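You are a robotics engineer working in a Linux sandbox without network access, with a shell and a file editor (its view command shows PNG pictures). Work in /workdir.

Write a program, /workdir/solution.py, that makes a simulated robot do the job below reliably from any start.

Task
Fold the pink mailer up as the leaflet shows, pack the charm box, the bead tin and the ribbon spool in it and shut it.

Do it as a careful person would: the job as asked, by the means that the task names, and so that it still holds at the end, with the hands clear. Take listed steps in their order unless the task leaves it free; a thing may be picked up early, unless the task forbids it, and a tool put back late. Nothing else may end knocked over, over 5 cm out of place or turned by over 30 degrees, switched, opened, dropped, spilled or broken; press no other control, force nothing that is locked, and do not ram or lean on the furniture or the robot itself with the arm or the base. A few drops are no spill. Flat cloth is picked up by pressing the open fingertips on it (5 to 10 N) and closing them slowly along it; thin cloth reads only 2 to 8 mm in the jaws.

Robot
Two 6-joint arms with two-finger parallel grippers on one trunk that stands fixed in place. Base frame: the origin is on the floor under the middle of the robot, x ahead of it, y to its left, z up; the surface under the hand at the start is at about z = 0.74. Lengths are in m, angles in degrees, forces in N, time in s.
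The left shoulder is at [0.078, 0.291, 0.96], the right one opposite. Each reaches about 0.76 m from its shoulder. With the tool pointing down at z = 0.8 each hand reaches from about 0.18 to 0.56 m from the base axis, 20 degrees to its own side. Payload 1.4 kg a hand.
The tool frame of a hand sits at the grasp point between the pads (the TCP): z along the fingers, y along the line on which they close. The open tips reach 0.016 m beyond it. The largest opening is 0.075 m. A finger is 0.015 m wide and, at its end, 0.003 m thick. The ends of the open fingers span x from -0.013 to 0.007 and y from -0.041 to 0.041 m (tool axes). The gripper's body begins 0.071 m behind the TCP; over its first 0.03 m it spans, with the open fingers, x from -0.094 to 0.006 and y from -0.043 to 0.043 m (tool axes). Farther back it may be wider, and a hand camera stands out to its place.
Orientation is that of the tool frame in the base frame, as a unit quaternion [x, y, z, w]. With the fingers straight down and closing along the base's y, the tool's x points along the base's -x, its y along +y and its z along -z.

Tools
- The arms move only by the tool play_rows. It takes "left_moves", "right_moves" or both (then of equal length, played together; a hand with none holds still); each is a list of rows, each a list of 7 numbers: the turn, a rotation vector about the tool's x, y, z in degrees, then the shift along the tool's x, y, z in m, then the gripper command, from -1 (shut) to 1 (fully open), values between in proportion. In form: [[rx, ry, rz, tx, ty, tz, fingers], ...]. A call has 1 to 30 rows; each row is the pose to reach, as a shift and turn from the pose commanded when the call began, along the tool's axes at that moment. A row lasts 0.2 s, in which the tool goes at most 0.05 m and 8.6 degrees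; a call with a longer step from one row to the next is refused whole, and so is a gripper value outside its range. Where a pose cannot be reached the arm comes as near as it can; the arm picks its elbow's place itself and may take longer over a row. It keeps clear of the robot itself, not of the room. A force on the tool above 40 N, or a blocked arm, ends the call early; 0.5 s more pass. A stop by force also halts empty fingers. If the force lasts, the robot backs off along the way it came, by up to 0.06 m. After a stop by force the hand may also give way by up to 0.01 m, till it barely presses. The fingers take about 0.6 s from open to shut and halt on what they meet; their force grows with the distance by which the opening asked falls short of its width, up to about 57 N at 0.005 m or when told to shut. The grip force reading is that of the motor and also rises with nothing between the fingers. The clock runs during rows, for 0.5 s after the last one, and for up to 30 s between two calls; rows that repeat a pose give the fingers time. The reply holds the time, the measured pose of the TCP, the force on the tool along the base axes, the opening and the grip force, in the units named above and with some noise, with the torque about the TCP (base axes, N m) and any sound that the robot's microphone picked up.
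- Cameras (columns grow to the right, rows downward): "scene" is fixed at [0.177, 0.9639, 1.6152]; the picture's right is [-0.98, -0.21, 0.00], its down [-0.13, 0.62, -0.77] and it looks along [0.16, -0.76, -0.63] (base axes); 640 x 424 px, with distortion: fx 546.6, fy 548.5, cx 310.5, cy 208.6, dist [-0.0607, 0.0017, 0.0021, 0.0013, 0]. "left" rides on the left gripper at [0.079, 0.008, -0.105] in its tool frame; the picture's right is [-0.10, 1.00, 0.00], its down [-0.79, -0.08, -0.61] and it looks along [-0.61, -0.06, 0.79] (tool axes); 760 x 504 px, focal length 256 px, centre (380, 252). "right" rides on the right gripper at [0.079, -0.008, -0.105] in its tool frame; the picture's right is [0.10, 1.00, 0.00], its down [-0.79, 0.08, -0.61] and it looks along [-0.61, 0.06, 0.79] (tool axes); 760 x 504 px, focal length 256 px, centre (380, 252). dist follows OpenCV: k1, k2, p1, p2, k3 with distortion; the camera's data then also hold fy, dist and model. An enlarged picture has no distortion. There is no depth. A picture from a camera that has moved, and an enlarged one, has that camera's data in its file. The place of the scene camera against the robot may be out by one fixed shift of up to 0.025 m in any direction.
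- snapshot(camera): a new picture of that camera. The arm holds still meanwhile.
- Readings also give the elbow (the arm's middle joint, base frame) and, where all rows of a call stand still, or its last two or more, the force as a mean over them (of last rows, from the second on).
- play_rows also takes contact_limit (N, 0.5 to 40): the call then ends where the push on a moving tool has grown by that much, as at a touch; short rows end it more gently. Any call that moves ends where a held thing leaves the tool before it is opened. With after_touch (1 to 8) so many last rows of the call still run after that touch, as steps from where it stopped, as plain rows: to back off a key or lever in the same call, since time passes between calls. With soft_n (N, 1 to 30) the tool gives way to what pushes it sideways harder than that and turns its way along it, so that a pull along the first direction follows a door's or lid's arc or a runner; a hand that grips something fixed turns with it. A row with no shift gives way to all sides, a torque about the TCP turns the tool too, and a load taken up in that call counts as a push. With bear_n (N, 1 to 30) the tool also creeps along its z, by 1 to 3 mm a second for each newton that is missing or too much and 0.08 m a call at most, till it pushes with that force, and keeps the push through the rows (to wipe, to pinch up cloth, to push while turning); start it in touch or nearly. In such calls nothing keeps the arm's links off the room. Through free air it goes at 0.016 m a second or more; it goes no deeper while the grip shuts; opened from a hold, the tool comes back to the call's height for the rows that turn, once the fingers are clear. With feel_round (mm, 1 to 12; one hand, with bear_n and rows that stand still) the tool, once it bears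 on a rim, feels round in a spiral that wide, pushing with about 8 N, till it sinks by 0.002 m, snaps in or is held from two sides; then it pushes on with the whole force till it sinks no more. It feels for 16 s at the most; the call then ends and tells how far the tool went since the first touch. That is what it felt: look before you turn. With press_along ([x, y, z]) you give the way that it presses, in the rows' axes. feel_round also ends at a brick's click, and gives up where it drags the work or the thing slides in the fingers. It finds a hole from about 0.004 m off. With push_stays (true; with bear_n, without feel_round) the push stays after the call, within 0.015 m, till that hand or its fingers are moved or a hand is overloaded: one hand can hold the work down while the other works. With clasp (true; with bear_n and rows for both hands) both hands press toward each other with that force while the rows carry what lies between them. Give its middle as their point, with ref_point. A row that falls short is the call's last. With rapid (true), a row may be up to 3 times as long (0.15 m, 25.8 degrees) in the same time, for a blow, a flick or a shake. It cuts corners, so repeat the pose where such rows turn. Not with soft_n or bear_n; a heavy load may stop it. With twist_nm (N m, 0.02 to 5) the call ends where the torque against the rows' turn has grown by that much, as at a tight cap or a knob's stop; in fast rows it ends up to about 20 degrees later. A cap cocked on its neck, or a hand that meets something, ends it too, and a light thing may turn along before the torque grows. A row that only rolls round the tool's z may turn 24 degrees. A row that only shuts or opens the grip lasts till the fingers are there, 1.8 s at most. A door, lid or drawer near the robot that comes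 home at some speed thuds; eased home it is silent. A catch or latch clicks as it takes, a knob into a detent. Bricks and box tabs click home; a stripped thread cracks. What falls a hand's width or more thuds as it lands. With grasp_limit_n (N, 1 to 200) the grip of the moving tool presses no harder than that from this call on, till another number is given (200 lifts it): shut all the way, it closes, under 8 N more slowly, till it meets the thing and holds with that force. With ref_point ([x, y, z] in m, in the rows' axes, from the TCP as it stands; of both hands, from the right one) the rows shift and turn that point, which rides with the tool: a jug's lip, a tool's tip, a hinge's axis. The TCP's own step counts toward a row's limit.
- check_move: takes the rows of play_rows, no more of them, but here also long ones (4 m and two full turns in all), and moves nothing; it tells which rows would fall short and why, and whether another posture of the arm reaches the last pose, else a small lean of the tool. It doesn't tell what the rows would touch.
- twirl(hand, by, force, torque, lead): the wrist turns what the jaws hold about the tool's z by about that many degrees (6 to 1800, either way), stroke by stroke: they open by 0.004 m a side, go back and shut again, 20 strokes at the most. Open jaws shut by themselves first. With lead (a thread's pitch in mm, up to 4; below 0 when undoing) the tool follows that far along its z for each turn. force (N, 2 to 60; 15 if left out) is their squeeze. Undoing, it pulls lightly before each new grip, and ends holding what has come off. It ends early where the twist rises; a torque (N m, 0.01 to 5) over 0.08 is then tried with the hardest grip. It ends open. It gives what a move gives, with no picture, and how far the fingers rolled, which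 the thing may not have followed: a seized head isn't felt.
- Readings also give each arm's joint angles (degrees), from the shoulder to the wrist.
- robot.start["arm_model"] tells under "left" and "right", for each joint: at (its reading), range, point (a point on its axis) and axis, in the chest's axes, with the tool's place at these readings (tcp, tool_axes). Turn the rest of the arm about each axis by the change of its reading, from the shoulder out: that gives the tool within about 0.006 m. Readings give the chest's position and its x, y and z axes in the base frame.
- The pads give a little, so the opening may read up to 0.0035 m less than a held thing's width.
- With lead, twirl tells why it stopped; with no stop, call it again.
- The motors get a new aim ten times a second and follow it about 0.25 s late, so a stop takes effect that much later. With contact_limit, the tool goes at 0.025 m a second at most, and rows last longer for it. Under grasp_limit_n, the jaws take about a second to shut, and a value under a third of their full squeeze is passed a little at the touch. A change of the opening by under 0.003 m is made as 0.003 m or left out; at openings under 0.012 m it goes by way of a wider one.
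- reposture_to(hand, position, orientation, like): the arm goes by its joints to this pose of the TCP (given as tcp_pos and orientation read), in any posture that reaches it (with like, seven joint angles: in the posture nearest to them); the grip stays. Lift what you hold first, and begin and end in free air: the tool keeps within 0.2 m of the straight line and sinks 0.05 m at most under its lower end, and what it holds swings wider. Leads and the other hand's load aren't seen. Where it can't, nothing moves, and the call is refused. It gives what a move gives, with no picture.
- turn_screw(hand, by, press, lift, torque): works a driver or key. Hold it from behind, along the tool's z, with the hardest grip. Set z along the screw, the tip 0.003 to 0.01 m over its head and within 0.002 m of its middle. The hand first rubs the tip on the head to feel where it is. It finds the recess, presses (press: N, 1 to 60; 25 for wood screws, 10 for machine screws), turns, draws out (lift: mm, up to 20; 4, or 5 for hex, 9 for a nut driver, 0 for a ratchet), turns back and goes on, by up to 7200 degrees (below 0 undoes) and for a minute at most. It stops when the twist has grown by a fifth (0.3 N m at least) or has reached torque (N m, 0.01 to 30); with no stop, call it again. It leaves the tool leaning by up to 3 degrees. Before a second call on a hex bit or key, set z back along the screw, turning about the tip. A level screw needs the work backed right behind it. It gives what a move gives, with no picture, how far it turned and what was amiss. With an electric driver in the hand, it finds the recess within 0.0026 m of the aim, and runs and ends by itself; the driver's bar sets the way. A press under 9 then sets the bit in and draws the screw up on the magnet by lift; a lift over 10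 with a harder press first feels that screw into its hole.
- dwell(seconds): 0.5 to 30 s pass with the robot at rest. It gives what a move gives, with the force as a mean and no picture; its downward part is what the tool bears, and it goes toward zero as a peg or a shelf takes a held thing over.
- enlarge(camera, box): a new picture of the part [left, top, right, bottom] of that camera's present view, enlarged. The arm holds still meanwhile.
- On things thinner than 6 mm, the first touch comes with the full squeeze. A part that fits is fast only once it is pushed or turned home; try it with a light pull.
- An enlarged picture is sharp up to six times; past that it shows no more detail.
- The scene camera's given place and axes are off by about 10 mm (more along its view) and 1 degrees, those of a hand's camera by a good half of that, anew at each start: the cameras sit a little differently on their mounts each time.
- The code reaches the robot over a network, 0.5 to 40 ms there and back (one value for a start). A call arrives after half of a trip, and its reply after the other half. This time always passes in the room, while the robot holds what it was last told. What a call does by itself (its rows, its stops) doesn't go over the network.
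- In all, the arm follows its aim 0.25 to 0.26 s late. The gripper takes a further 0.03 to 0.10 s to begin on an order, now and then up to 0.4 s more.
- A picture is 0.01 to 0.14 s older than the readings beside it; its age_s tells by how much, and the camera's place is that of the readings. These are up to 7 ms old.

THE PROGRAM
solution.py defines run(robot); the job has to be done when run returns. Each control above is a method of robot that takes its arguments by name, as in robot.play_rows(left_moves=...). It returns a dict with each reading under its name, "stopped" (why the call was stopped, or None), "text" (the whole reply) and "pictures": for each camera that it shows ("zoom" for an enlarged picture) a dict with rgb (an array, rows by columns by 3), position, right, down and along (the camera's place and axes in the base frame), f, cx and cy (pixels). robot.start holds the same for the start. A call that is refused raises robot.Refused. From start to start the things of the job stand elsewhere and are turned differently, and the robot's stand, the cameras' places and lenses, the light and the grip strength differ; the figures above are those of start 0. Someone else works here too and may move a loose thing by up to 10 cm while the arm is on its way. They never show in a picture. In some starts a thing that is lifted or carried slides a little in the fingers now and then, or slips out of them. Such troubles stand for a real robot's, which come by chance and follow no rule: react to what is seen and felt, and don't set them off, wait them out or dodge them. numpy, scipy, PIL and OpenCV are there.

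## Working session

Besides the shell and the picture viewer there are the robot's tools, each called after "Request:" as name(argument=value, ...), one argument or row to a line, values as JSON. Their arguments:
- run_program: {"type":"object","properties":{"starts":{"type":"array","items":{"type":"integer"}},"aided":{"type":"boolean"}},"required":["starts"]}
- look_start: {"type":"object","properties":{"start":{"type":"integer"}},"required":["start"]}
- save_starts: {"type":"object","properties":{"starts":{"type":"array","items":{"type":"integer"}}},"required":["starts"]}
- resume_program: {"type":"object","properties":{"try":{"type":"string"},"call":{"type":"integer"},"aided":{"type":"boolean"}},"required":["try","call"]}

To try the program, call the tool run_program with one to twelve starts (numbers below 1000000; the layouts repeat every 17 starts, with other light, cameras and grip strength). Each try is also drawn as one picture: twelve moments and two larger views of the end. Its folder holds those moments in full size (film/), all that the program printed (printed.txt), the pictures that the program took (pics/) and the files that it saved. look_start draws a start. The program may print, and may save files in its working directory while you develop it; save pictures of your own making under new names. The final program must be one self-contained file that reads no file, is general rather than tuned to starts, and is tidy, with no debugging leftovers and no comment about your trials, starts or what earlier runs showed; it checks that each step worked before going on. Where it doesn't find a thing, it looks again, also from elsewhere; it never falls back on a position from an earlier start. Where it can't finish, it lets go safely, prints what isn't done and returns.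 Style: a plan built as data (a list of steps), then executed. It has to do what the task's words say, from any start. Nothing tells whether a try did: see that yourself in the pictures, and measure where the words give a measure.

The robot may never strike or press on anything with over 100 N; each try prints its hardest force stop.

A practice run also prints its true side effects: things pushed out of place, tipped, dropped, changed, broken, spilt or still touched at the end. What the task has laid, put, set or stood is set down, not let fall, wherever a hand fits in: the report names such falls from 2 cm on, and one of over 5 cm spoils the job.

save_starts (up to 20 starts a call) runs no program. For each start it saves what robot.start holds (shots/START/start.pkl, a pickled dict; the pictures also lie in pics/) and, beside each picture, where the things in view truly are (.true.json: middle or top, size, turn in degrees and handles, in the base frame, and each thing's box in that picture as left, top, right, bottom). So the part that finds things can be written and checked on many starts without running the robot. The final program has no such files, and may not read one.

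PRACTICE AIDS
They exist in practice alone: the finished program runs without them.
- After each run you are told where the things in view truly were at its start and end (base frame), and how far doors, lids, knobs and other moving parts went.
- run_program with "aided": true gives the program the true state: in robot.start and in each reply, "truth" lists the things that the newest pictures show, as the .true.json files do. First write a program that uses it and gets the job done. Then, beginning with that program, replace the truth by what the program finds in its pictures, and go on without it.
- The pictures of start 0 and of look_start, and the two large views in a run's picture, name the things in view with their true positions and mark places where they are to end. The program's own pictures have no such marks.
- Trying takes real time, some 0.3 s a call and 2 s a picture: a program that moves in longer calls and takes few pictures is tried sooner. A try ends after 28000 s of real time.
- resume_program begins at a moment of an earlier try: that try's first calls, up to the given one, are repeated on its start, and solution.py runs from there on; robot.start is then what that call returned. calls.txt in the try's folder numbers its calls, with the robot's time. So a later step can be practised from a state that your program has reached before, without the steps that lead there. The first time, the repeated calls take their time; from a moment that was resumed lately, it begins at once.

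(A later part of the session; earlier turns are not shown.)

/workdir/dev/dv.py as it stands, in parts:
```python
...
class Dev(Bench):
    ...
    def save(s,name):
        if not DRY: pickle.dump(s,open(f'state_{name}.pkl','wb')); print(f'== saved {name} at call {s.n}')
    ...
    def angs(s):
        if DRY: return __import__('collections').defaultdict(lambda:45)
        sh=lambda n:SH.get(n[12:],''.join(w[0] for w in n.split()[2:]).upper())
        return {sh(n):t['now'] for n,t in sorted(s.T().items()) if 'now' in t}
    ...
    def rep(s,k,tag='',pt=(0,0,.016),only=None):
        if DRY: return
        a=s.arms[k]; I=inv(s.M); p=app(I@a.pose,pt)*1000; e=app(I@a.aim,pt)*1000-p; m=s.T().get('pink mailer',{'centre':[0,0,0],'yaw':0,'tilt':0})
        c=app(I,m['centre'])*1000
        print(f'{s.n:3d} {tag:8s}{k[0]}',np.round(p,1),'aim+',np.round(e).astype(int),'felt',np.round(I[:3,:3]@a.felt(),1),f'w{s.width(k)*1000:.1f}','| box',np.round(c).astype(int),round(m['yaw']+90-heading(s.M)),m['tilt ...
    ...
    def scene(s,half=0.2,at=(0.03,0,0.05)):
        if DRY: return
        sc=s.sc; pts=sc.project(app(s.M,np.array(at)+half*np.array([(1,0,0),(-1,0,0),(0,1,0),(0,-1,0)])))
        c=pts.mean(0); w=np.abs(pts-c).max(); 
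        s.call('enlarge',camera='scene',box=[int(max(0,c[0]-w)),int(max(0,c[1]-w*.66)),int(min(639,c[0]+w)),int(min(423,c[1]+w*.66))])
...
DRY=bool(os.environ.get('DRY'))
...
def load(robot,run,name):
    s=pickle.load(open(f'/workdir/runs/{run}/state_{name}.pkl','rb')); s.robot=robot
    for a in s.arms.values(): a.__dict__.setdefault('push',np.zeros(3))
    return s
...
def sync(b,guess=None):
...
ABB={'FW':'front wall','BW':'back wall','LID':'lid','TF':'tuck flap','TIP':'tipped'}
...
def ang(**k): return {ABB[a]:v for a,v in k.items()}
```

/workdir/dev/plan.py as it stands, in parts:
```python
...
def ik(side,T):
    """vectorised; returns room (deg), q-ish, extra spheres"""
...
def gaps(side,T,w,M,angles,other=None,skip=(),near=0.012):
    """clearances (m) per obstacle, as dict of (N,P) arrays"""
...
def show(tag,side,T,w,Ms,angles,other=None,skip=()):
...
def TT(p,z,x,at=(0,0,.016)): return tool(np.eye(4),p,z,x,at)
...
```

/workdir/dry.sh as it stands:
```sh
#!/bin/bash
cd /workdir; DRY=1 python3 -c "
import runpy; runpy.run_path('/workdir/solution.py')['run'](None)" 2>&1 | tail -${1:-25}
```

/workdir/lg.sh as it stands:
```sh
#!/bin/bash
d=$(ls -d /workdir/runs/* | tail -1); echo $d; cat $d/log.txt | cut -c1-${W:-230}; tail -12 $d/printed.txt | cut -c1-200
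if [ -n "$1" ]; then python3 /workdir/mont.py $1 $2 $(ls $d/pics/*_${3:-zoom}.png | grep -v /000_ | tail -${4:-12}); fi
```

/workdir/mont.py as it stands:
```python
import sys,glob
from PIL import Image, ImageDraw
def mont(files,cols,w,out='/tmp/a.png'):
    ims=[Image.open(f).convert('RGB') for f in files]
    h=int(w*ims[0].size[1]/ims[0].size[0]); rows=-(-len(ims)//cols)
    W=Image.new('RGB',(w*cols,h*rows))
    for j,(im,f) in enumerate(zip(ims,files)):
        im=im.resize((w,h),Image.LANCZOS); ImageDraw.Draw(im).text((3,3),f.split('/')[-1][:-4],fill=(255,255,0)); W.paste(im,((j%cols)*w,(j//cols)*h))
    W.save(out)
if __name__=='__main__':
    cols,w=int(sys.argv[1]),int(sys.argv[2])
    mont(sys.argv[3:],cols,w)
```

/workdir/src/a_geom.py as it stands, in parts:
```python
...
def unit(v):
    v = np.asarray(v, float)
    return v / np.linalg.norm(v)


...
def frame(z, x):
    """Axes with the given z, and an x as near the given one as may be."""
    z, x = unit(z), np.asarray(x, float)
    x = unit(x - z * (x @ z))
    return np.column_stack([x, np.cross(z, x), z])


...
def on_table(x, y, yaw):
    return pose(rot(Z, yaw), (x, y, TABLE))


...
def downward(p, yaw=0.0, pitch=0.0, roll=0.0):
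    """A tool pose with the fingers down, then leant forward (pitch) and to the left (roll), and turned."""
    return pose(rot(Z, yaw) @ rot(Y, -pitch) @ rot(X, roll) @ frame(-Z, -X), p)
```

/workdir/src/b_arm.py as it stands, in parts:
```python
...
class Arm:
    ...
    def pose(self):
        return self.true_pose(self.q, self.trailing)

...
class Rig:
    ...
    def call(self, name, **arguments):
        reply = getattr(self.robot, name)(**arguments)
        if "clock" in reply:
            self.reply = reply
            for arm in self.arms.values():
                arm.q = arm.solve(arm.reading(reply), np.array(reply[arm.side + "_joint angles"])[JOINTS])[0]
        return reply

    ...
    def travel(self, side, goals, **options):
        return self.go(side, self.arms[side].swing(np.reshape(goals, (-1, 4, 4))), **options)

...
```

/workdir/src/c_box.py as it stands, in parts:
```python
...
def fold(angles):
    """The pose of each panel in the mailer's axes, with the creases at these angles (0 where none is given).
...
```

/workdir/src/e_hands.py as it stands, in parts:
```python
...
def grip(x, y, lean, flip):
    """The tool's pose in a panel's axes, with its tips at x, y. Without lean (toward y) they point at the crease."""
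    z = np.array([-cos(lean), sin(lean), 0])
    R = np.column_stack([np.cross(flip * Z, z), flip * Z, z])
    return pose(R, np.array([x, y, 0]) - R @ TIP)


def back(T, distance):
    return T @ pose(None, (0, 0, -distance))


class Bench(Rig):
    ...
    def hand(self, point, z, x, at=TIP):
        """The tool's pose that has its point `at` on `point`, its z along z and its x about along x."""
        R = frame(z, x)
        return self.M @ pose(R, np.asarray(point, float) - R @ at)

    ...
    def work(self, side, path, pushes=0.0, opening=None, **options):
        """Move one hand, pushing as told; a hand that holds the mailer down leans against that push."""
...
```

```bash
cd /workdir && ./lg.sh 1 900
```

```text
/workdir/runs/070_start3
569 carried r [-0.5 -93 30.4] aim+ [-2 4 0] felt [0 0.6 -5.2] w9.0 | box [6 1 2] 1 0 BW=90 FW=89 LFE=90 LIW=99 LOW=90 LWT=81 LID=-20 RFE=90 RIW=101 ROW=90 RWT=79
== saved carried at call 569
575 pinch   l [82.8 119.5 132] aim+ [-1 -1 1] felt [0 0.1 0.4] w2.2 | box [4 4 2] 1 0 BW=90 FW=89 LLW=1 LID=-20 RLW=0 TF=0
577 tilt    l [59.5 120.9 135.5] aim+ [-2 -3 1] felt [0.7 -1.4 -5.4] w2.2 | box [4 5 2] 1 0 BW=89 FW=89 LLW=2 LID=-0 RLW=0
591 pinch   r [58.7 -117.8 134.6] aim+ [0 -1 2] felt [-0.1 -0.6 0.9] w2.2 | box [4 5 2] 1 0 LLW=1 LID=-1 RLW=0 TF=-2
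== saved wings at call 591
593 (5, 60) l [15 102.8 131.3] aim+ [6 -2 2] felt [1.8 -0.7 -3.2] w2.2 | box [-10 5 11] 2 9 LLW=58 RLW=60
593 (5, 60) r [16.1 -101.6 130.1] aim+ [4 1 3] felt [0.5 -0.1 -1.9] w2.2 | box [-10 5 11] 2 9 LLW=58 RLW=60
595 (5, 93) l [7.7 83.1 128.6] aim+ [8 -3 4] felt [0.9 0.2 -1.5] w2.2 | box [-19 4 20] 2 19 LLW=90 LID=24 RLW=94
595 (5, 93) r [11.7 -81 127.3] aim+ [4 0 6] felt [-0.1 -0.4 -0.8] w2.2 | box [-19 4 20] 2 19 LLW=90 LID=24 RLW=94
597 (25, 92)l [-9.7 84.1 108.7] aim+ [5 -3 6] felt [1.1 -0.2 -3.2] w2.2 | box [-17 4 22] 2 20 LLW=89 RLW=93
597 (25, 92)r [-7.6 -81.7 108.2] aim+ [3 1 6] felt [-1.5 -0.6 -1.7] w2.2 | box [-17 4 22] 2 20 LLW=89 RLW=93
599 (44, 90)l [-20.2 83.7 86.8] aim+ [3 -1 4] felt [1.7 -0.3 -3.3] w2.2 | box [-10 5 14] 1 12 LLW=88 RLW=90
599 (44, 90)r [-19.2 -82.3 88.1] aim+ [2 0 3] felt [1.4 -0.1 -4.2] w2.2 | box [-10 5 14] 1 12 LLW=88 RLW=90
== saved tilted at call 600
604 open    l [-19.6 83.7 88.7] aim+ [2 -1 2] felt [2.6 -0.5 -0.9] w20.2 | box [4 6 1] 1 0 FW=90 LLW=86 RLW=86
606 free    l [-28.4 151.5 106.2] aim+ [1 1 1] felt [-0 0.1 0.5] w20.2 | box [4 6 1] 1 0 LLW=86 RLW=86
== saved engaged at call 606
```

```bash
cd /workdir && cat > /tmp/p2.py <<'EOF'
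import sys; sys.path.insert(0,'/workdir/dev')
from plan import *
BOX=ang(FW=89,BW=91,LOW=90,ROW=90,LWT=81,RWT=81,LIW=99,RIW=99,LFE=90,RFE=90,LBE=90,RBE=90,LLW=86,RLW=86)
Ms=[on_table(.475,-.065,0),on_table(.46,-.065,-15),on_table(.42,-.065,-15)]
for s in SIDES:
 for g in (1,-1):
  print(s,g)
  for th,p in ((0,78),(30,72),(60,62),(90,55),(110,38)):
    A={**BOX,**ang(LID=32,TF=th)}; P=fold(A)['tuck flap']; z=np.array([cos(p),0,-sin(p)]); R=frame(z,g*Y)
    near=-np.sign(R[0,1]); T=TT(app(P,(.057,0,-.0015)),z,g*Y,(-.044,near*.028,-.069))
    show(f'{th},{p}',s,T,.075,Ms,A,skip=('tuck flap',))
EOF
python3 /tmp/p2.py
```

```text
left 1
0,78     z[0.21 0 -0.98] x[0 1 0] room [-30 -6 19] q [51 54 65 6 59] 
30,72    z[0.31 0 -0.95] x[0 1 0] room [12 26 39] q [43 74 49 10 57] 
60,62    z[0.47 0 -0.88] x[0 1 0] room [32 45 54] q [39 89 29 16 58] LID:9@23
90,55    z[0.57 0 -0.82] x[0 1 0] room [39 51 55] q [40 95 15 20 59] LID:3@128
110,38   z[0.79 0 -0.62] x[0 1 0] room [38 50 47] q [41 106 -12 28 65] LID:-0@128 FW:15@126
left -1
0,78     z[0.21 0 -0.98] x[0 -1 0] room [-30 -6 -3] q [51 54 65 6 -121] 
30,72    z[0.31 0 -0.95] x[0 -1 0] room [-16 -1 -5] q [43 74 49 10 -123] 
60,62    z[0.47 0 -0.88] x[0 -1 0] room [-16 -1 -4] q [39 89 29 16 -122] LID:9@23
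90,55    z[0.57 0 -0.82] x[0 -1 0] room [-14 1 -3] q [40 95 15 20 -121] LID:3@128
110,38   z[0.79 0 -0.62] x[0 -1 0] room [-7 6 3] q [41 106 -12 28 -115] LID:-0@128 FW:15@126
right 1
0,78     z[0.21 0 -0.98] x[0 1 0] room [-3 -19 -22] q [32 86 54 -9 140] 
30,72    z[0.31 0 -0.95] x[0 1 0] room [-4 -21 -25] q [28 97 44 -15 143] 
60,62    z[0.47 0 -0.88] x[0 1 0] room [-4 -22 -26] q [28 106 30 -23 144] LID:9@23
90,55    z[0.57 0 -0.82] x[0 1 0] room [-2 -20 -24] q [30 111 18 -29 142] LID:3@128
110,38   z[0.79 0 -0.62] x[0 1 0] room [3 -14 -18] q [32 119 -4 -43 136] LID:-0@128 FW:15@126
right -1
0,78     z[0.21 0 -0.98] x[0 -1 0] room [31 30 34] q [32 86 54 -9 -40] 
30,72    z[0.31 0 -0.95] x[0 -1 0] room [45 41 44] q [28 97 44 -15 -37] 
60,62    z[0.47 0 -0.88] x[0 -1 0] room [59 53 52] q [28 106 30 -23 -36] LID:9@23
90,55    z[0.57 0 -0.82] x[0 -1 0] room [56 47 46] q [30 111 18 -29 -38] LID:3@128
110,38   z[0.79 0 -0.62] x[0 -1 0] room [47 34 32] q [32 119 -4 -43 -44] LID:-0@128 FW:15@126
```

```bash
cd /workdir && cat > solution.py <<'EOF'
import sys,time; sys.path.insert(0,'/workdir/dev')
from ex import *
@guarded
def run(robot):
    b=load(robot,'070_start3','engaged'); b.call('dwell',seconds=0.5); sync(b,ang(LID=32)); s='right'
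    def st(tag,at): 
        b.rep(s,tag,at,only=()); A=b.angs(); print('      ',{k:A.get(k) for k in('LID','TF','LLW','RLW','FW','BW')})
    b.travel('left',downward((.36,.25,.97),0,20))
    lid=b.angles['lid']; at=(-.044,-.026,-.069); b.arms[s].contact=at
    def palm(th,p,out=0):
        P=fold({**b.angles,**ang(LID=lid,TF=th)})['tuck flap']; z=np.array([cos(p),0,-sin(p)])
        return back(b.hand(app(P,(.057,0,-.0015)),z,-Y,at),out),z
    b.travel(s,[pose(None,b.vec((-.05,-.1,.03)))@palm(0,65,.1)[0],palm(0,65,.1)[0]],opening=.075); b.go(s,palm(0,76,.008)[0],step=.02); st('over',at)
    for th,p,f in ((0,76,2),(15,75,5),(30,72,5),(45,68,5),(60,62,4.5),(75,58,4.5),(90,53,4),(102,44,4),(114,34,4)):
        T,z=palm(th,p); b.go(s,T,b.vec(f*z),step=.015); st(f'{th}',at)
    b.call('dwell',seconds=3); b.scene(); b.arms[s].contact=TIP
    b.go(s,[palm(90,53)[0],palm(70,58)[0],palm(60,58,.1)[0]],step=.02); st('free',at); sync(b); b.save('tucked'); b.scene()
EOF
./dry.sh
```

```text
   dry 609 line [8] roomR:3@0r0
       {'LID': None, 'TF': None, 'LLW': None, 'RLW': None, 'FW': None, 'BW': None}
       {'LID': None, 'TF': None, 'LLW': None, 'RLW': None, 'FW': None, 'BW': None}
       {'LID': None, 'TF': None, 'LLW': None, 'RLW': None, 'FW': None, 'BW': None}
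       {'LID': None, 'TF': None, 'LLW': None, 'RLW': None, 'FW': None, 'BW': None}
       {'LID': None, 'TF': None, 'LLW': None, 'RLW': None, 'FW': None, 'BW': None}
       {'LID': None, 'TF': None, 'LLW': None, 'RLW': None, 'FW': None, 'BW': None}
       {'LID': None, 'TF': None, 'LLW': None, 'RLW': None, 'FW': None, 'BW': None}
       {'LID': None, 'TF': None, 'LLW': None, 'RLW': None, 'FW': None, 'BW': None}
       {'LID': None, 'TF': None, 'LLW': None, 'RLW': None, 'FW': None, 'BW': None}
       {'LID': None, 'TF': None, 'LLW': None, 'RLW': None, 'FW': None, 'BW': None}
       {'LID': None, 'TF': None, 'LLW': None, 'RLW': None, 'FW': None, 'BW': None}
```

Request:
resume_program(
  try="070_start3",
  call=606,
  aided=true,
)

```text
start 3: the program ran to its end; ended at 595 s after 30 calls; force stops 0; side effects: none; picture: runs/071_start3/film.png
truly, at the start (base frame, m): pink mailer middle [0.344, -0.135, 0.741], turned -83.0 degrees; charm box middle [0.335, 0.172, 0.752], turned -99.0 degrees; pink mailer inside top [0.348, -0.134, 0.743], turned -83.0 degrees; bead tin middle [0.422, 0.152, 0.752], turned -113.0 degrees; ribbon spool middle [0.51, 0.132, 0.752], turned -88.0 degrees; pink mailer front wall middle [0.255, -0.146, 0.741], turned to 0.0 degrees (shut 90.0, open 0.0); order tray middle [0.422, 0.152, 0.744], turned -103.0 degrees; pink mailer left outer wall middle [0.329, -0.01, 0.741], turned to -0.0 degrees (shut 90.0, open 0.0); pink mailer left front ear middle [0.242, -0.03, 0.741], turned to -0.0 degrees (shut 90.0, open 0.0); pink mailer back wall middle [0.434, -0.123, 0.741], turned to -0.0 degrees (shut 90.0, open 0.0); pink mailer left inner wall middle [0.321, 0.058, 0.741], turned to 0.0 degrees (shut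 90.0, open 0.0); pink mailer right outer wall middle [0.36, -0.259, 0.741], turned to -0.0 degrees (shut 90.0, open 0.0); pink mailer right front ear middle [0.27, -0.261, 0.741], turned to -0.0 degrees (shut 90.0, open 0.0); pink mailer left wall top middle [0.325, 0.024, 0.741], turned to 0.0 degrees (shut 90.0, open 0.0); pink mailer left back ear middle [0.419, -0.008, 0.741], turned to 0.0 degrees (shut 90.0, open 0.0); pink mailer right back ear middle [0.447, -0.239, 0.741], turned to 0.0 degrees (shut 90.0, open 0.0)
truly, at the end (base frame, m): pink mailer middle [0.525, -0.061, 0.741], turned -91.0 degrees; charm box middle [0.335, 0.172, 0.752], turned -99.0 degrees; bead tin middle [0.422, 0.152, 0.752], turned -113.0 degrees; ribbon spool middle [0.51, 0.132, 0.752], turned -88.0 degrees; pink mailer tuck flap middle [0.447, -0.06, 0.848], turned to 1.5 degrees (shut 90.0, open 0.0); pink mailer front wall middle [0.466, -0.06, 0.773], turned to 89.5 degrees (shut 90.0, open 0.0); pink mailer lid middle [0.528, -0.061, 0.822], turned to 70.7 degrees (shut 90.0, open 0.0); pink mailer right lid wing middle [0.519, -0.144, 0.8], turned to 88.6 degrees (shut 90.0, open 0.0); pink mailer right front ear middle [0.491, -0.151, 0.772], turned to 89.5 degrees (shut 90.0, open 0.0); pink mailer right wall top middle [0.524, -0.151, 0.805], turned to 81.2 degrees (shut 90.0, open 0.0); pink mailer right inner wall middle [0.524, -0.148, 0.775], turned to 98.1 degrees (shut 90.0, open 0.0); pink mailer right outer wall middle [0.524, -0.155, 0.773], turned to 89.6 degrees (shut 90.0, open 0.0); pink mailer left lid wing middle [0.521, 0.021, 0.8], turned to 88.6 degrees (shut 90.0, open 0.0); pink mailer left front ear middle [0.493, 0.029, 0.772], turned to 89.5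 degrees (shut 90.0, open 0.0); pink mailer left wall top middle [0.526, 0.029, 0.805], turned to 81.5 degrees (shut 90.0, open 0.0); pink mailer left inner wall middle [0.526, 0.025, 0.775], turned to 97.7 degrees (shut 90.0, open 0.0)
truly, parts that move: pink mailer front wall turns from 90 (shut) to 0 (open) degrees: 0 at the start, 0 to 89.5 on the way, 89.5 at the end; pink mailer left outer wall turns from 90 (shut) to 0 (open) degrees: -0 at the start, -0 to 89.6 on the way, 89.6 at the end; pink mailer left front ear turns from 90 (shut) to 0 (open) degrees: -0 at the start, -0 to 89.6 on the way, 89.5 at the end; pink mailer back wall turns from 90 (shut) to 0 (open) degrees: -0 at the start, -0 to 91.2 on the way, 91.2 at the end; pink mailer left inner wall turns from 90 (shut) to 0 (open) degrees: 0 at the start, 0 to 98.6 on the way, 97.7 at the end; pink mailer right outer wall turns from 90 (shut) to 0 (open) degrees: -0 at the start, -0 to 90.4 on the way, 89.6 at the end; pink mailer right front ear turns from 90 (shut) to 0 (open) degrees: -0 at the start, -0 to 90 on the way, 89.5 at the end; pink mailer left wall top turns from 90 (shut) to 0 (open) degrees: 0 at the start, 0 to 81.5 on the way, 81.5 at the end
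```

```bash
cd /workdir && ./lg.sh 2 600
```

```text
/workdir/runs/071_start3
613 over    r [-32.3 2.6 224.4] aim+ [-1 -3 -9] felt [0.8 0.3 -3.2] w74.5 | box [25 13 1] 3 0 
       {'LID': 44.0, 'TF': -0.7, 'LLW': 87.8, 'RLW': 87.9, 'FW': 89.5, 'BW': 89.9}
615 0       r [-30.5 2.4 208] aim+ [-1 -2 -1] felt [0.2 -0.2 -2.4] w74.8 | box [34 13 1] 3 0 
       {'LID': 52.8, 'TF': -0.7, 'LLW': 88.1, 'RLW': 88.1, 'FW': 89.5, 'BW': 90.7}
617 15      r [-40 -3.2 191.5] aim+ [-3 3 7] felt [-0 0.4 -3.4] w74.8 | box [29 7 1] 2 0 
       {'LID': 60.5, 'TF': -0.7, 'LLW': 88.3, 'RLW': 88.3, 'FW': 89.5, 'BW': 91.2}
619 30      r [-47.9 -3.8 183.3] aim+ [-4 4 3] felt [-0.2 0.5 -2.8] w74.8 | box [29 7 1] 2 0 
       {'LID': 64.4, 'TF': -0.7, 'LLW': 88.4, 'RLW': 88.4, 'FW': 89.5, 'BW': 91.2}
621 45      r [-56.3 -4.7 169.1] aim+ [-1 5 3] felt [1.2 0.8 -3.8] w74.5 | box [29 7 1] 2 0 
       {'LID': 71.6, 'TF': -0.7, 'LLW': 88.6, 'RLW': 88.6, 'FW': 89.5, 'BW': 91.2}
623 60      r [-58 -4.7 156.9] aim+ [-1 5 1] felt [1.7 0.9 -3.3] w74.5 | box [30 7 1] 2 0 
       {'LID': 74.7, 'TF': -0.7, 'LLW': 88.7, 'RLW': 88.7, 'FW': 89.5, 'BW': 91.2}
625 75      r [-55.4 -5.6 139.7] aim+ [-1 6 3] felt [1.1 0.8 -2.6] w74.5 | box [34 7 1] 3 0 
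       {'LID': 82.8, 'TF': -0.7, 'LLW': 88.9, 'RLW': 88.9, 'FW': 89.5, 'BW': 91.2}
627 90      r [-48.8 -4.7 126.6] aim+ [-2 5 2] felt [2.5 1.4 -3.3] w74.5 | box [44 8 1] 4 0 
       {'LID': 88.0, 'TF': -0.7, 'LLW': 89.0, 'RLW': 89.0, 'FW': 89.5, 'BW': 91.2}
629 102     r [-41.6 -4 117.4] aim+ [-2 4 2] felt [3 1.2 -2.5] w74.5 | box [57 9 1] 7 0 
       {'LID': 88.0, 'TF': -0.7, 'LLW': 89.0, 'RLW': 89.0, 'FW': 89.5, 'BW': 91.2}
631 114     r [-34.4 -2.9 107.9] aim+ [0 3 4] felt [0.6 -0 0.1] w74.5 | box [68 9 1] 6 0 
       {'LID': 87.6, 'TF': 2.5, 'LLW': 89.0, 'RLW': 89.0, 'FW': 89.5, 'BW': 91.2}
635 free    r [-111.8 -0.1 240.8] aim+ [0 0 1] felt [1.1 0 -0.9] w74.5 | box [50 4 1] -1 0 
       {'LID': 70.7, 'TF': 1.5, 'LLW': 88.6, 'RLW': 88.6, 'FW': 89.5, 'BW': None}
== saved tucked at call 635
```

View /workdir/runs/071_start3/film.png

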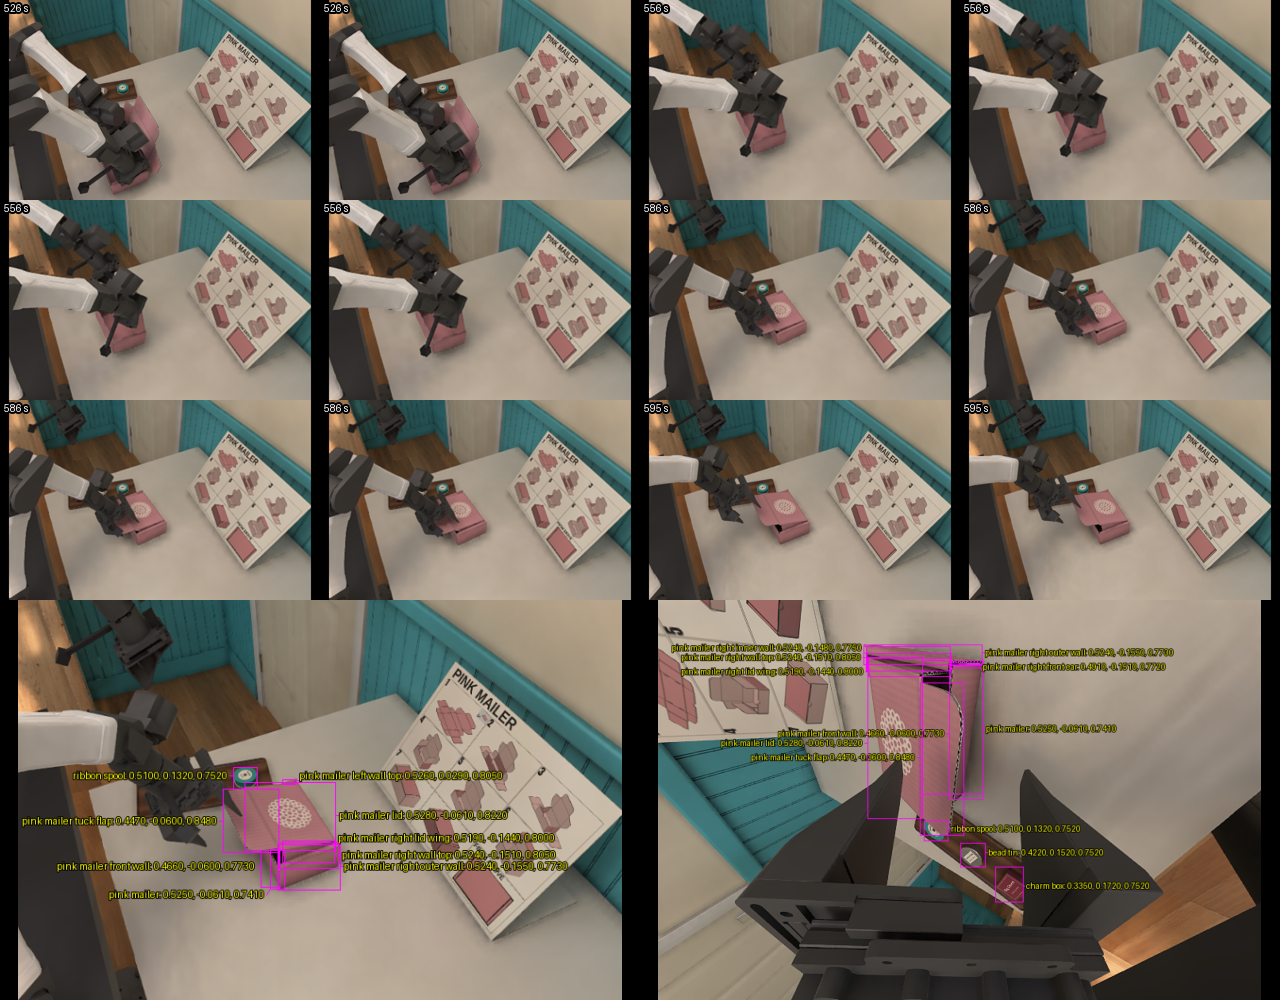

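```bash
cd /workdir && sed -i 's/at=(-.044,-.026,-.069)/at=(-.044,.026,-.069)/; s/A=b.angs(); print(.*/A=b.angs(); DRY or print("      ",{k:A.get(k) for k in("LID","TF","LLW","RLW","FW","BW")})/; s/,opening=.075); b.go/,opening=.075); st("near",at); b.go/' solution.py && ./dry.sh
```

```text
   dry 609 line [8] roomR:3@0r0
```

Request:
resume_program(
  try="070_start3",
  call=606,
  aided=true,
)

```text
start 3: the program ran to its end; ended at 594 s after 30 calls; force stops 0; side effects: none; picture: runs/072_start3/film.png
truly, at the start (base frame, m): pink mailer middle [0.344, -0.135, 0.741], turned -83.0 degrees; charm box middle [0.335, 0.172, 0.752], turned -99.0 degrees; pink mailer inside top [0.348, -0.134, 0.743], turned -83.0 degrees; bead tin middle [0.422, 0.152, 0.752], turned -113.0 degrees; ribbon spool middle [0.51, 0.132, 0.752], turned -88.0 degrees; pink mailer front wall middle [0.255, -0.146, 0.741], turned to 0.0 degrees (shut 90.0, open 0.0); order tray middle [0.422, 0.152, 0.744], turned -103.0 degrees; pink mailer left outer wall middle [0.329, -0.01, 0.741], turned to -0.0 degrees (shut 90.0, open 0.0); pink mailer left front ear middle [0.242, -0.03, 0.741], turned to -0.0 degrees (shut 90.0, open 0.0); pink mailer back wall middle [0.434, -0.123, 0.741], turned to -0.0 degrees (shut 90.0, open 0.0); pink mailer left inner wall middle [0.321, 0.058, 0.741], turned to 0.0 degrees (shut 90.0, open 0.0); pink mailer right outer wall middle [0.36, -0.259, 0.741], turned to -0.0 degrees (shut 90.0, open 0.0); pink mailer right front ear middle [0.27, -0.261, 0.741], turned to -0.0 degrees (shut 90.0, open 0.0); pink mailer left wall top middle [0.325, 0.024, 0.741], turned to 0.0 degrees (shut 90.0, open 0.0); pink mailer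 left back ear middle [0.419, -0.008, 0.741], turned to 0.0 degrees (shut 90.0, open 0.0); pink mailer right back ear middle [0.447, -0.239, 0.741], turned to 0.0 degrees (shut 90.0, open 0.0)
truly, at the end (base frame, m): pink mailer middle [0.542, -0.056, 0.741], turned -100.0 degrees; charm box middle [0.335, 0.172, 0.752], turned -99.0 degrees; pink mailer inside top [0.545, -0.057, 0.743], turned -100.0 degrees; bead tin middle [0.422, 0.152, 0.752], turned -113.0 degrees; ribbon spool middle [0.51, 0.132, 0.752], turned -88.0 degrees; pink mailer tuck flap middle [0.491, -0.048, 0.897], turned to 1.4 degrees (shut 90.0, open 0.0); pink mailer right lid wing middle [0.526, -0.137, 0.825], turned to 88.0 degrees (shut 90.0, open 0.0); pink mailer lid middle [0.555, -0.058, 0.842], turned to 48.1 degrees (shut 90.0, open 0.0); pink mailer right wall top middle [0.526, -0.145, 0.805], turned to 81.2 degrees (shut 90.0, open 0.0); pink mailer front wall middle [0.483, -0.046, 0.773], turned to 89.8 degrees (shut 90.0, open 0.0); pink mailer right inner wall middle [0.527, -0.141, 0.775], turned to 98.1 degrees (shut 90.0, open 0.0); pink mailer right outer wall middle [0.526, -0.148, 0.773], turned to 89.6 degrees (shut 90.0, open 0.0); pink mailer left lid wing middle [0.554, 0.026, 0.825], turned to 88.0 degrees (shut 90.0, open 0.0); pink mailer left wall top middle [0.557, 0.033, 0.805], turned to 81.5 degrees (shut 90.0, open 0.0); pink mailer left front ear middle [0.524, 0.038, 0.772], turned to 89.5 degrees (shut 90.0, open 0.0); pink mailer back wall middle [0.599, -0.066, 0.773], turned to 91.2 degrees (shut 90.0, open 0.0)
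truly, parts that move: pink mailer front wall turns from 90 (shut) to 0 (open) degrees: 0 at the start, 0 to 89.8 on the way, 89.8 at the end; pink mailer left outer wall turns from 90 (shut) to 0 (open) degrees: -0 at the start, -0 to 89.6 on the way, 89.6 at the end; pink mailer left front ear turns from 90 (shut) to 0 (open) degrees: -0 at the start, -0 to 89.5 on the way, 89.5 at the end; pink mailer back wall turns from 90 (shut) to 0 (open) degrees: -0 at the start, -0 to 91.2 on the way, 91.2 at the end; pink mailer left inner wall turns from 90 (shut) to 0 (open) degrees: 0 at the start, 0 to 97.8 on the way, 97.8 at the end; pink mailer right outer wall turns from 90 (shut) to 0 (open) degrees: -0 at the start, -0 to 89.6 on the way, 89.6 at the end; pink mailer right front ear turns from 90 (shut) to 0 (open) degrees: -0 at the start, -0 to 89.5 on the way, 89.5 at the end; pink mailer left wall top turns from 90 (shut) to 0 (open) degrees: 0 at the start, 0 to 81.5 on the way, 81.5 at the end
```

```bash
cd /workdir && ./lg.sh 2 600
```

```text
/workdir/runs/072_start3
611 near    r [-73.3 -2 296.7] aim+ [0 2 1] felt [-0.7 -0.2 1.1] w74.5 | box [10 17 1] 1 0 
       {'LID': 32.3, 'TF': -1.3, 'LLW': 85.9, 'RLW': 85.5, 'FW': 89.5, 'BW': None}
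613 over    r [-36.3 1.2 214.6] aim+ [3 -1 1] felt [0.3 -0.2 0.6] w74.5 | box [10 17 1] 1 0 
       {'LID': 32.3, 'TF': -1.3, 'LLW': 85.9, 'RLW': 85.5, 'FW': 89.5, 'BW': None}
615 0       r [-32.5 2.1 207.6] aim+ [1 -2 0] felt [1.1 -0.1 -2.5] w74.5 | box [19 18 1] 0 0 
       {'LID': 34.4, 'TF': 1.2, 'LLW': 86.3, 'RLW': 86.4, 'FW': 89.5, 'BW': None}
617 15      r [-42.4 -2.1 188.4] aim+ [-1 2 10] felt [0.9 -0.1 -2.1] w74.5 | box [34 14 1] 1 0 
       {'LID': 44.4, 'TF': 3.1, 'LLW': 87.9, 'RLW': 87.9, 'FW': 89.5, 'BW': None}
619 30      r [-50.4 -2.3 179.2] aim+ [-1 2 7] felt [1.2 0.1 -3] w74.5 | box [35 14 1] 0 0 
       {'LID': 47.9, 'TF': 3.6, 'LLW': 88.0, 'RLW': 88.0, 'FW': 89.5, 'BW': None}
621 45      r [-56.2 -2.5 165.9] aim+ [-1 2 6] felt [1.3 0.1 -2.7] w74.5 | box [40 13 1] 0 0 
       {'LID': 53.0, 'TF': 3.9, 'LLW': 88.1, 'RLW': 88.1, 'FW': 89.5, 'BW': None}
623 60      r [-57.5 -3 152.7] aim+ [-2 3 5] felt [1.1 0 -1.7] w74.5 | box [47 12 1] -1 0 
       {'LID': 57.1, 'TF': 4.8, 'LLW': 88.2, 'RLW': 88.2, 'FW': 89.5, 'BW': None}
625 75      r [-54.3 -4.5 141.2] aim+ [-2 4 2] felt [1 0.5 -2.2] w74.5 | box [57 11 1] -1 0 
       {'LID': 60.6, 'TF': 4.9, 'LLW': 88.3, 'RLW': 88.3, 'FW': 89.5, 'BW': None}
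627 90      r [-49.3 -4.4 126.2] aim+ [-1 4 3] felt [0.7 0.1 -1.3] w74.5 | box [70 10 1] -1 0 
       {'LID': 65.1, 'TF': 4.9, 'LLW': 88.4, 'RLW': 88.5, 'FW': 89.5, 'BW': None}
629 102     r [-40.7 -4.6 117.9] aim+ [-3 4 2] felt [0.5 0.1 -0.5] w74.5 | box [83 10 1] -1 0 
       {'LID': 66.1, 'TF': 4.2, 'LLW': 88.5, 'RLW': 88.5, 'FW': 89.5, 'BW': None}
631 114     r [-31.1 -4.6 110.7] aim+ [-3 5 1] felt [1 0.3 -0.3] w74.5 | box [98 13 1] 2 0 
       {'LID': 58.9, 'TF': 2.5, 'LLW': 88.3, 'RLW': 88.3, 'FW': 89.8, 'BW': None}
635 free    r [-110.8 -1.1 240.4] aim+ [-1 1 2] felt [-0.3 0.2 0.7] w74.5 | box [67 9 1] -10 0 
       {'LID': 48.1, 'TF': 1.4, 'LLW': 88.0, 'RLW': 88.0, 'FW': 89.8, 'BW': 91.2}
== saved tucked at call 635
```

```bash
cd /workdir && cat > solution.py <<'EOF'
import sys,time; sys.path.insert(0,'/workdir/dev')
from ex import *
@guarded
def run(robot):
    b=load(robot,'070_start3','engaged'); b.call('dwell',seconds=0.5); sync(b,ang(LID=32)); s='right'
    def st(tag,at): 
        b.rep(s,tag,at,only=()); A=b.angs(); DRY or print("      ",{k:A.get(k) for k in("LID","TF","LLW","RLW","FW","BW")})
    H=lambda p:b.hand(p,(.3,-.5,-.8),(-1,0,0))
    b.go('left',[pose(None,.04*Z+.03*Y)@b.arms['left'].aim,H((.01,.13,.1)),H((.015,.093,.074))],opening=0); b.go('left',H((.015,.091,.066)),-3*Z,step=.01); b.go('left',H((.015,.091,.066)),-13*Z); b.holder='left',13; b.rep('left','hold')
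    lid=b.angles['lid']; at=(-.044,.026,-.069); b.arms[s].contact=at
    def palm(th,p,out=0,dl=0):
        A={**b.angles,**ang(LID=lid+dl,TF=th)}; P=fold(A)['tuck flap']; z=np.array([cos(p),0,-sin(p)]); e=app(P,(.057,0,-.0015))
        return back(b.hand(e,z,-Y,at),out),unit(fold(A)['lid'][:3,3]-e)
    b.go(s,pose(None,b.vec((0.02,-.04,.05)))@b.arms[s].aim)
    b.travel(s,[pose(None,b.vec((-.05,-.13,.03)))@palm(0,60,.1)[0],palm(0,60,.1)[0]],opening=.075); st("near",at); b.go(s,palm(0,72,.008)[0],step=.02); st('over',at); b.save('over')
    for th,p,f,dl in ((0,72,2,0),(5,72,4,2),(15,72,7,2),(25,70,10,2),(35,68,11,2),(45,68,8,2),(60,62,5,2),(75,58,4.5,2),(90,53,4,2),(102,44,4,2),(114,34,4,2)):
        T,z=palm(th,p,0,dl); b.work(s,T,f*z+1.0*np.cross(Y,z),step=.015); st(f'{th}',at)
    b.call('dwell',seconds=3); b.scene(); b.arms[s].contact=TIP
    b.go(s,[palm(90,53)[0],palm(70,58)[0],palm(60,58,.1)[0]],step=.02); st('free',at); sync(b); b.save('tucked'); b.scene()
EOF
./dry.sh; python3 -c "
import numpy as np; print(np.cross([0,1,0],[.53,0,-.85]))"
```

```text
   dry 609 line [9] roomR:3@0r0
   dry 611 line [9] roomR:3@0r0
   dry 613 line [9] roomR:3@0r0
[-0.85  0.   -0.53]
```

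Request:
resume_program(
  try="070_start3",
  call=606,
  aided=true,
)

```text
start 3: the program ran to its end; ended at 599 s after 40 calls; force stops 0; side effects: none; picture: runs/073_start3/film.png
truly, at the start (base frame, m): pink mailer middle [0.344, -0.135, 0.741], turned -83.0 degrees; charm box middle [0.335, 0.172, 0.752], turned -99.0 degrees; pink mailer inside top [0.348, -0.134, 0.743], turned -83.0 degrees; bead tin middle [0.422, 0.152, 0.752], turned -113.0 degrees; ribbon spool middle [0.51, 0.132, 0.752], turned -88.0 degrees; pink mailer front wall middle [0.255, -0.146, 0.741], turned to 0.0 degrees (shut 90.0, open 0.0); order tray middle [0.422, 0.152, 0.744], turned -103.0 degrees; pink mailer left outer wall middle [0.329, -0.01, 0.741], turned to -0.0 degrees (shut 90.0, open 0.0); pink mailer left front ear middle [0.242, -0.03, 0.741], turned to -0.0 degrees (shut 90.0, open 0.0); pink mailer back wall middle [0.434, -0.123, 0.741], turned to -0.0 degrees (shut 90.0, open 0.0); pink mailer left inner wall middle [0.321, 0.058, 0.741], turned to 0.0 degrees (shut 90.0, open 0.0); pink mailer right outer wall middle [0.36, -0.259, 0.741], turned to -0.0 degrees (shut 90.0, open 0.0); pink mailer right front ear middle [0.27, -0.261, 0.741], turned to -0.0 degrees (shut 90.0, open 0.0); pink mailer left wall top middle [0.325, 0.024, 0.741], turned to 0.0 degrees (shut 90.0, open 0.0); pink mailer left back ear middle [0.419, -0.008, 0.741], turned to 0.0 degrees (shut 90.0, open 0.0); pink mailer right back ear middle [0.447, -0.239, 0.741], turned to 0.0 degrees (shut 90.0, open 0.0)
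truly, at the end (base frame, m): pink mailer middle [0.54, -0.069, 0.741], turned -98.0 degrees; charm box middle [0.335, 0.172, 0.752], turned -99.0 degrees; bead tin middle [0.422, 0.152, 0.752], turned -113.0 degrees; ribbon spool middle [0.51, 0.132, 0.752], turned -88.0 degrees; order tray middle [0.422, 0.152, 0.744], turned -103.0 degrees; pink mailer tuck flap middle [0.48, -0.06, 0.884], turned to 1.5 degrees (shut 90.0, open 0.0); pink mailer left front ear middle [0.521, 0.025, 0.772], turned to 89.5 degrees (shut 90.0, open 0.0); pink mailer left outer wall middle [0.554, 0.023, 0.773], turned to 89.6 degrees (shut 90.0, open 0.0); pink mailer left inner wall middle [0.552, 0.016, 0.775], turned to 97.7 degrees (shut 90.0, open 0.0); pink mailer left wall top middle [0.553, 0.02, 0.805], turned to 81.5 degrees (shut 90.0, open 0.0); pink mailer left lid wing middle [0.549, 0.013, 0.818], turned to 88.2 degrees (shut 90.0, open 0.0); pink mailer front wall middle [0.482, -0.061, 0.773], turned to 90.4 degrees (shut 90.0, open 0.0); pink mailer right lid wing middle [0.524, -0.15, 0.818], turned to 88.2 degrees (shut 90.0, open 0.0); pink mailer lid middle [0.55, -0.071, 0.837], turned to 54.5 degrees (shut 90.0, open 0.0); pink mailer right wall top middle [0.527, -0.158, 0.805], turned to 81.2 degrees (shut 90.0, open 0.0); pink mailer right front ear middle [0.495, -0.153, 0.772], turned to 89.5 degrees (shut 90.0, open 0.0)
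truly, parts that move: pink mailer front wall turns from 90 (shut) to 0 (open) degrees: 0 at the start, 0 to 90.4 on the way, 90.4 at the end; pink mailer left outer wall turns from 90 (shut) to 0 (open) degrees: -0 at the start, -0 to 89.6 on the way, 89.6 at the end; pink mailer left front ear turns from 90 (shut) to 0 (open) degrees: -0 at the start, -0 to 89.5 on the way, 89.5 at the end; pink mailer back wall turns from 90 (shut) to 0 (open) degrees: -0 at the start, -0 to 91.2 on the way, 91.2 at the end; pink mailer left inner wall turns from 90 (shut) to 0 (open) degrees: 0 at the start, 0 to 97.8 on the way, 97.7 at the end; pink mailer right outer wall turns from 90 (shut) to 0 (open) degrees: -0 at the start, -0 to 89.6 on the way, 89.6 at the end; pink mailer right front ear turns from 90 (shut) to 0 (open) degrees: -0 at the start, -0 to 89.5 on the way, 89.5 at the end; pink mailer left wall top turns from 90 (shut) to 0 (open) degrees: 0 at the start, 0 to 81.5 on the way, 81.5 at the end
```

```bash
cd /workdir && ./lg.sh 2 600
```

```text
/workdir/runs/073_start3
613 hold    l [11.5 97.2 60.8] aim+ [3 -6 5] felt [0.2 -0.4 -11.5] w0.0 | box [4 6 1] 0 0 FW=90 LFE=90 LIW=98 LLW=86 LOW=90 LWT=82 LID=32 RFE=90 RLW=86 ROW=90 RWT=81
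617 near    r [-80.4 -2.1 291.8] aim+ [-1 2 2] felt [-0.7 -0 1.1] w75.0 | box [4 6 1] 0 0 
       {'LID': 31.5, 'TF': -1.3, 'LLW': 85.8, 'RLW': 85.2, 'FW': 89.5, 'BW': None}
619 over    r [-36.1 1.9 214.2] aim+ [2 -2 1] felt [0.2 -0.3 0.4] w75.0 | box [4 6 1] 0 0 
       {'LID': 31.3, 'TF': -1.3, 'LLW': 85.8, 'RLW': 85.2, 'FW': 89.5, 'BW': None}
== saved over at call 619
621 0       r [-36.1 1.9 212.9] aim+ [5 -2 -5] felt [2 0.2 -4.4] w75.0 | box [4 6 1] 0 0 
       {'LID': 31.3, 'TF': -0.9, 'LLW': 85.8, 'RLW': 85.1, 'FW': 89.5, 'BW': None}
623 5       r [-43.2 -0.4 207.3] aim+ [3 0 -6] felt [3.8 0.5 -6.9] w75.0 | box [4 6 1] 0 0 
       {'LID': 34.0, 'TF': 3.1, 'LLW': 86.2, 'RLW': 86.0, 'FW': 89.5, 'BW': None}
625 15      r [-50.4 -1.7 199.6] aim+ [3 2 -5] felt [5.8 0.8 -8.9] w75.0 | box [5 6 1] 1 0 
       {'LID': 39.8, 'TF': 3.1, 'LLW': 87.0, 'RLW': 87.1, 'FW': 89.5, 'BW': None}
627 25      r [-55.9 -2.6 191.1] aim+ [2 3 -5] felt [8.1 1 -10.8] w75.0 | box [6 5 1] 2 0 
       {'LID': 45.4, 'TF': 4.2, 'LLW': 87.6, 'RLW': 87.6, 'FW': 89.5, 'BW': None}
629 35      r [-62.8 -4.4 180.6] aim+ [5 4 -3] felt [9.4 1.1 -10.5] w75.0 | box [8 5 2] 3 0 
       {'LID': 51.1, 'TF': 8.7, 'LLW': 87.9, 'RLW': 87.9, 'FW': 89.5, 'BW': None}
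631 45      r [-69.1 -4.1 172.9] aim+ [8 4 -5] felt [9.1 1.3 -9.6] w75.0 | box [8 4 2] 3 0 
       {'LID': 54.4, 'TF': 9.6, 'LLW': 88.0, 'RLW': 88.0, 'FW': 89.5, 'BW': None}
633 60      r [-74.8 -3.3 151.1] aim+ [13 3 2] felt [8.7 1 -6.2] w75.0 | box [16 6 1] 4 0 
       {'LID': 63.8, 'TF': 7.3, 'LLW': 88.3, 'RLW': 88.3, 'FW': 89.5, 'BW': None}
635 75      r [-54.2 -0.1 140.7] aim+ [-5 0 -2] felt [2.4 0.2 -3.8] w75.0 | box [48 4 1] 0 0 
       {'LID': 63.7, 'TF': 4.4, 'LLW': 88.4, 'RLW': 88.4, 'FW': 89.5, 'BW': None}
637 90      r [-42.7 1.1 136] aim+ [-10 -1 -11] felt [3 1.1 -6] w75.0 | box [67 7 1] 1 0 
       {'LID': 63.3, 'TF': 4.1, 'LLW': 88.4, 'RLW': 88.4, 'FW': 89.9, 'BW': None}
639 102     r [-41.1 -3.3 115] aim+ [-4 3 1] felt [-0.1 -0.4 0.6] w75.0 | box [84 3 1] 0 0 
       {'LID': 67.2, 'TF': 3.9, 'LLW': 88.5, 'RLW': 88.5, 'FW': 90.3, 'BW': None}
641 114     r [-34.5 -4.5 106.2] aim+ [-2 4 2] felt [2 0.6 -1.1] w75.0 | box [96 4 4] 2 3 
       {'LID': 65.9, 'TF': 3.5, 'LLW': 88.5, 'RLW': 88.5, 'FW': 90.4, 'BW': None}
645 free    r [-111 -1.1 241.1] aim+ [-1 1 1] felt [-0.2 0.1 0.6] w75.0 | box [65 -4 1] -8 0 
       {'LID': 54.5, 'TF': 1.5, 'LLW': 88.2, 'RLW': 88.2, 'FW': 90.4, 'BW': None}
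== saved tucked at call 645
```

```bash
cd /workdir && cat > /tmp/p3.py <<'EOF'
import sys; sys.path.insert(0,'/workdir/dev')
from plan import *
import itertools
BOX=ang(FW=89,BW=91,LOW=90,ROW=90,LWT=81,RWT=81,LIW=99,RIW=99,LFE=90,RFE=90,LBE=90,RBE=90,LLW=86,RLW=86)
inv_={v:k for k,v in ABB.items()}
ths=np.arange(0,131,10)
for s in SIDES:
  res=[]
  for lean in (0,20,35,50,65,80):
   for flip in (1,-1):
    G=grip(.038,SIGN[s]*np.interp(lean,(0,50,80),(.03,.052,.058)),-SIGN[s]*lean,flip)
    As=[{**BOX,**ang(LID=np.interp(t,(0,60),(32,26)),TF=t)} for t in ths]
    T=np.array([fold(A)['tuck flap']@G for A in As])
    cl=[]
    for t,A in zip(T,As):
        g=gaps(s,t[None],.003,on_table(.47,-.06,0),A,skip=('tuck flap',))[0]; n=min((k for k in g if k!='plate'),key=lambda k:g[k][0,:-8].min()); cl.append((g[n][0,:-8].min(),inv_.get(n,n)))
    okc=np.cumprod([c[0]>-.001 for c in cl]).sum()
    for x,y,h in itertools.product((.42,.46,.50,.54),(-.065,-.12,-.18),(-45,-30,-15,0,15,30,45)):
        r=ik(s,on_table(x,y,h)@T)[0]; n=np.cumprod(r>9).sum()
        if n: res.append((ths[min(n,okc)-1],ths[n-1],lean,flip,x,y,h,int(r[:n].min()),cl[min(okc,len(cl)-1)][1]))
  res.sort(reverse=True)
  seen=set()
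  for r in res:
    k=(r[2],r[3],r[4],r[5]==-.065)
    if k in seen or r[0]<60: continue
    seen.add(k); print(s,r)
EOF
python3 /tmp/p3.py | sed 's/np.int64//g' | head -60
```

```text
left ((90), (90), 65, 1, 0.54, -0.18, -15, 11, 'table')
left ((80), (80), 80, -1, 0.54, -0.18, 45, 10, 'LLW')
left ((70), (70), 80, -1, 0.5, -0.18, 45, 13, 'LLW')
left ((70), (70), 80, -1, 0.46, -0.18, 45, 9, 'LLW')
left ((70), (70), 65, 1, 0.5, -0.065, -15, 9, 'table')
left ((70), (70), 65, 1, 0.5, -0.12, -15, 13, 'table')
left ((70), (70), 65, 1, 0.42, -0.18, -30, 9, 'table')
left ((70), (70), 65, -1, 0.54, -0.12, 45, 11, 'LIW')
left ((70), (70), 65, -1, 0.5, -0.18, 45, 17, 'LIW')
left ((70), (70), 65, -1, 0.46, -0.18, 45, 13, 'LIW')
left ((70), (70), 65, -1, 0.42, -0.18, 45, 11, 'LIW')
left ((70), (70), 50, 1, 0.54, -0.12, -15, 11, 'LLW')
left ((70), (70), 50, 1, 0.5, -0.12, -30, 13, 'LLW')
left ((70), (70), 50, 1, 0.46, -0.18, -30, 12, 'LLW')
left ((70), (70), 50, -1, 0.54, -0.12, 45, 15, 'table')
left ((70), (70), 50, -1, 0.5, -0.12, 45, 10, 'table')
left ((70), (70), 50, -1, 0.46, -0.18, 30, 9, 'table')
left ((70), (70), 35, 1, 0.54, -0.18, -15, 11, 'LOW')
left ((70), (70), 35, 1, 0.5, -0.18, -30, 11, 'LOW')
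left ((70), (70), 35, -1, 0.54, -0.12, 30, 12, 'LOW')
left ((70), (70), 35, -1, 0.5, -0.18, 30, 13, 'LOW')
left ((70), (70), 20, -1, 0.5, -0.18, 0, 9, 'table')
left ((60), (60), 80, -1, 0.54, -0.065, 0, 9, 'LLW')
left ((60), (60), 80, -1, 0.42, -0.18, 45, 12, 'LLW')
left ((60), (60), 65, 1, 0.46, -0.065, -15, 10, 'table')
left ((60), (60), 65, 1, 0.46, -0.12, -15, 14, 'table')
left ((60), (60), 65, -1, 0.54, -0.065, 45, 12, 'LIW')
left ((60), (60), 65, -1, 0.5, -0.065, -15, 9, 'LIW')
left ((60), (60), 50, 1, 0.54, -0.065, -15, 21, 'LLW')
left ((60), (60), 50, 1, 0.5, -0.065, -15, 14, 'LLW')
left ((60), (60), 50, 1, 0.46, -0.065, -30, 10, 'LLW')
left ((60), (60), 50, 1, 0.42, -0.065, -30, 12, 'LLW')
left ((60), (60), 50, 1, 0.42, -0.12, -30, 15, 'LLW')
left ((60), (60), 50, -1, 0.54, -0.065, 45, 22, 'table')
left ((60), (60), 50, -1, 0.5, -0.065, 45, 17, 'table')
left ((60), (60), 50, -1, 0.46, -0.065, 45, 12, 'table')
left ((60), (60), 50, -1, 0.42, -0.12, 30, 12, 'table')
left ((60), (60), 35, 1, 0.54, -0.065, -15, 14, 'LOW')
left ((60), (60), 35, 1, 0.5, -0.065, -30, 18, 'LOW')
left ((60), (60), 35, 1, 0.46, -0.065, -30, 11, 'LOW')
left ((60), (60), 35, 1, 0.46, -0.12, -30, 14, 'LOW')
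left ((60), (60), 35, 1, 0.42, -0.065, -45, 12, 'LOW')
left ((60), (60), 35, 1, 0.42, -0.12, -45, 19, 'LOW')
left ((60), (60), 35, -1, 0.54, -0.065, 30, 23, 'LOW')
left ((60), (60), 35, -1, 0.5, -0.065, 30, 19, 'LOW')
left ((60), (60), 35, -1, 0.46, -0.065, 30, 14, 'LOW')
left ((60), (60), 35, -1, 0.46, -0.12, 30, 11, 'LOW')
left ((60), (60), 35, -1, 0.42, -0.12, 15, 13, 'LOW')
left ((60), (60), 20, 1, 0.54, -0.065, -15, 11, 'LFE')
left ((60), (60), 20, 1, 0.54, -0.12, -15, 13, 'LFE')
left ((60), (60), 20, 1, 0.5, -0.065, -30, 11, 'LFE')
left ((60), (60), 20, 1, 0.5, -0.12, -15, 10, 'LFE')
left ((60), (60), 20, 1, 0.46, -0.065, -45, 14, 'LFE')
left ((60), (60), 20, 1, 0.46, -0.12, -30, 9, 'LFE')
left ((60), (60), 20, 1, 0.42, -0.12, -45, 11, 'LFE')
left ((60), (60), 20, -1, 0.54, -0.065, 15, 24, 'table')
left ((60), (60), 20, -1, 0.54, -0.12, 0, 23, 'table')
left ((60), (60), 20, -1, 0.5, -0.065, 15, 20, 'table')
left ((60), (60), 20, -1, 0.46, -0.065, 15, 15, 'table')
left ((60), (60), 20, -1, 0.46, -0.12, 15, 12, 'table')
```

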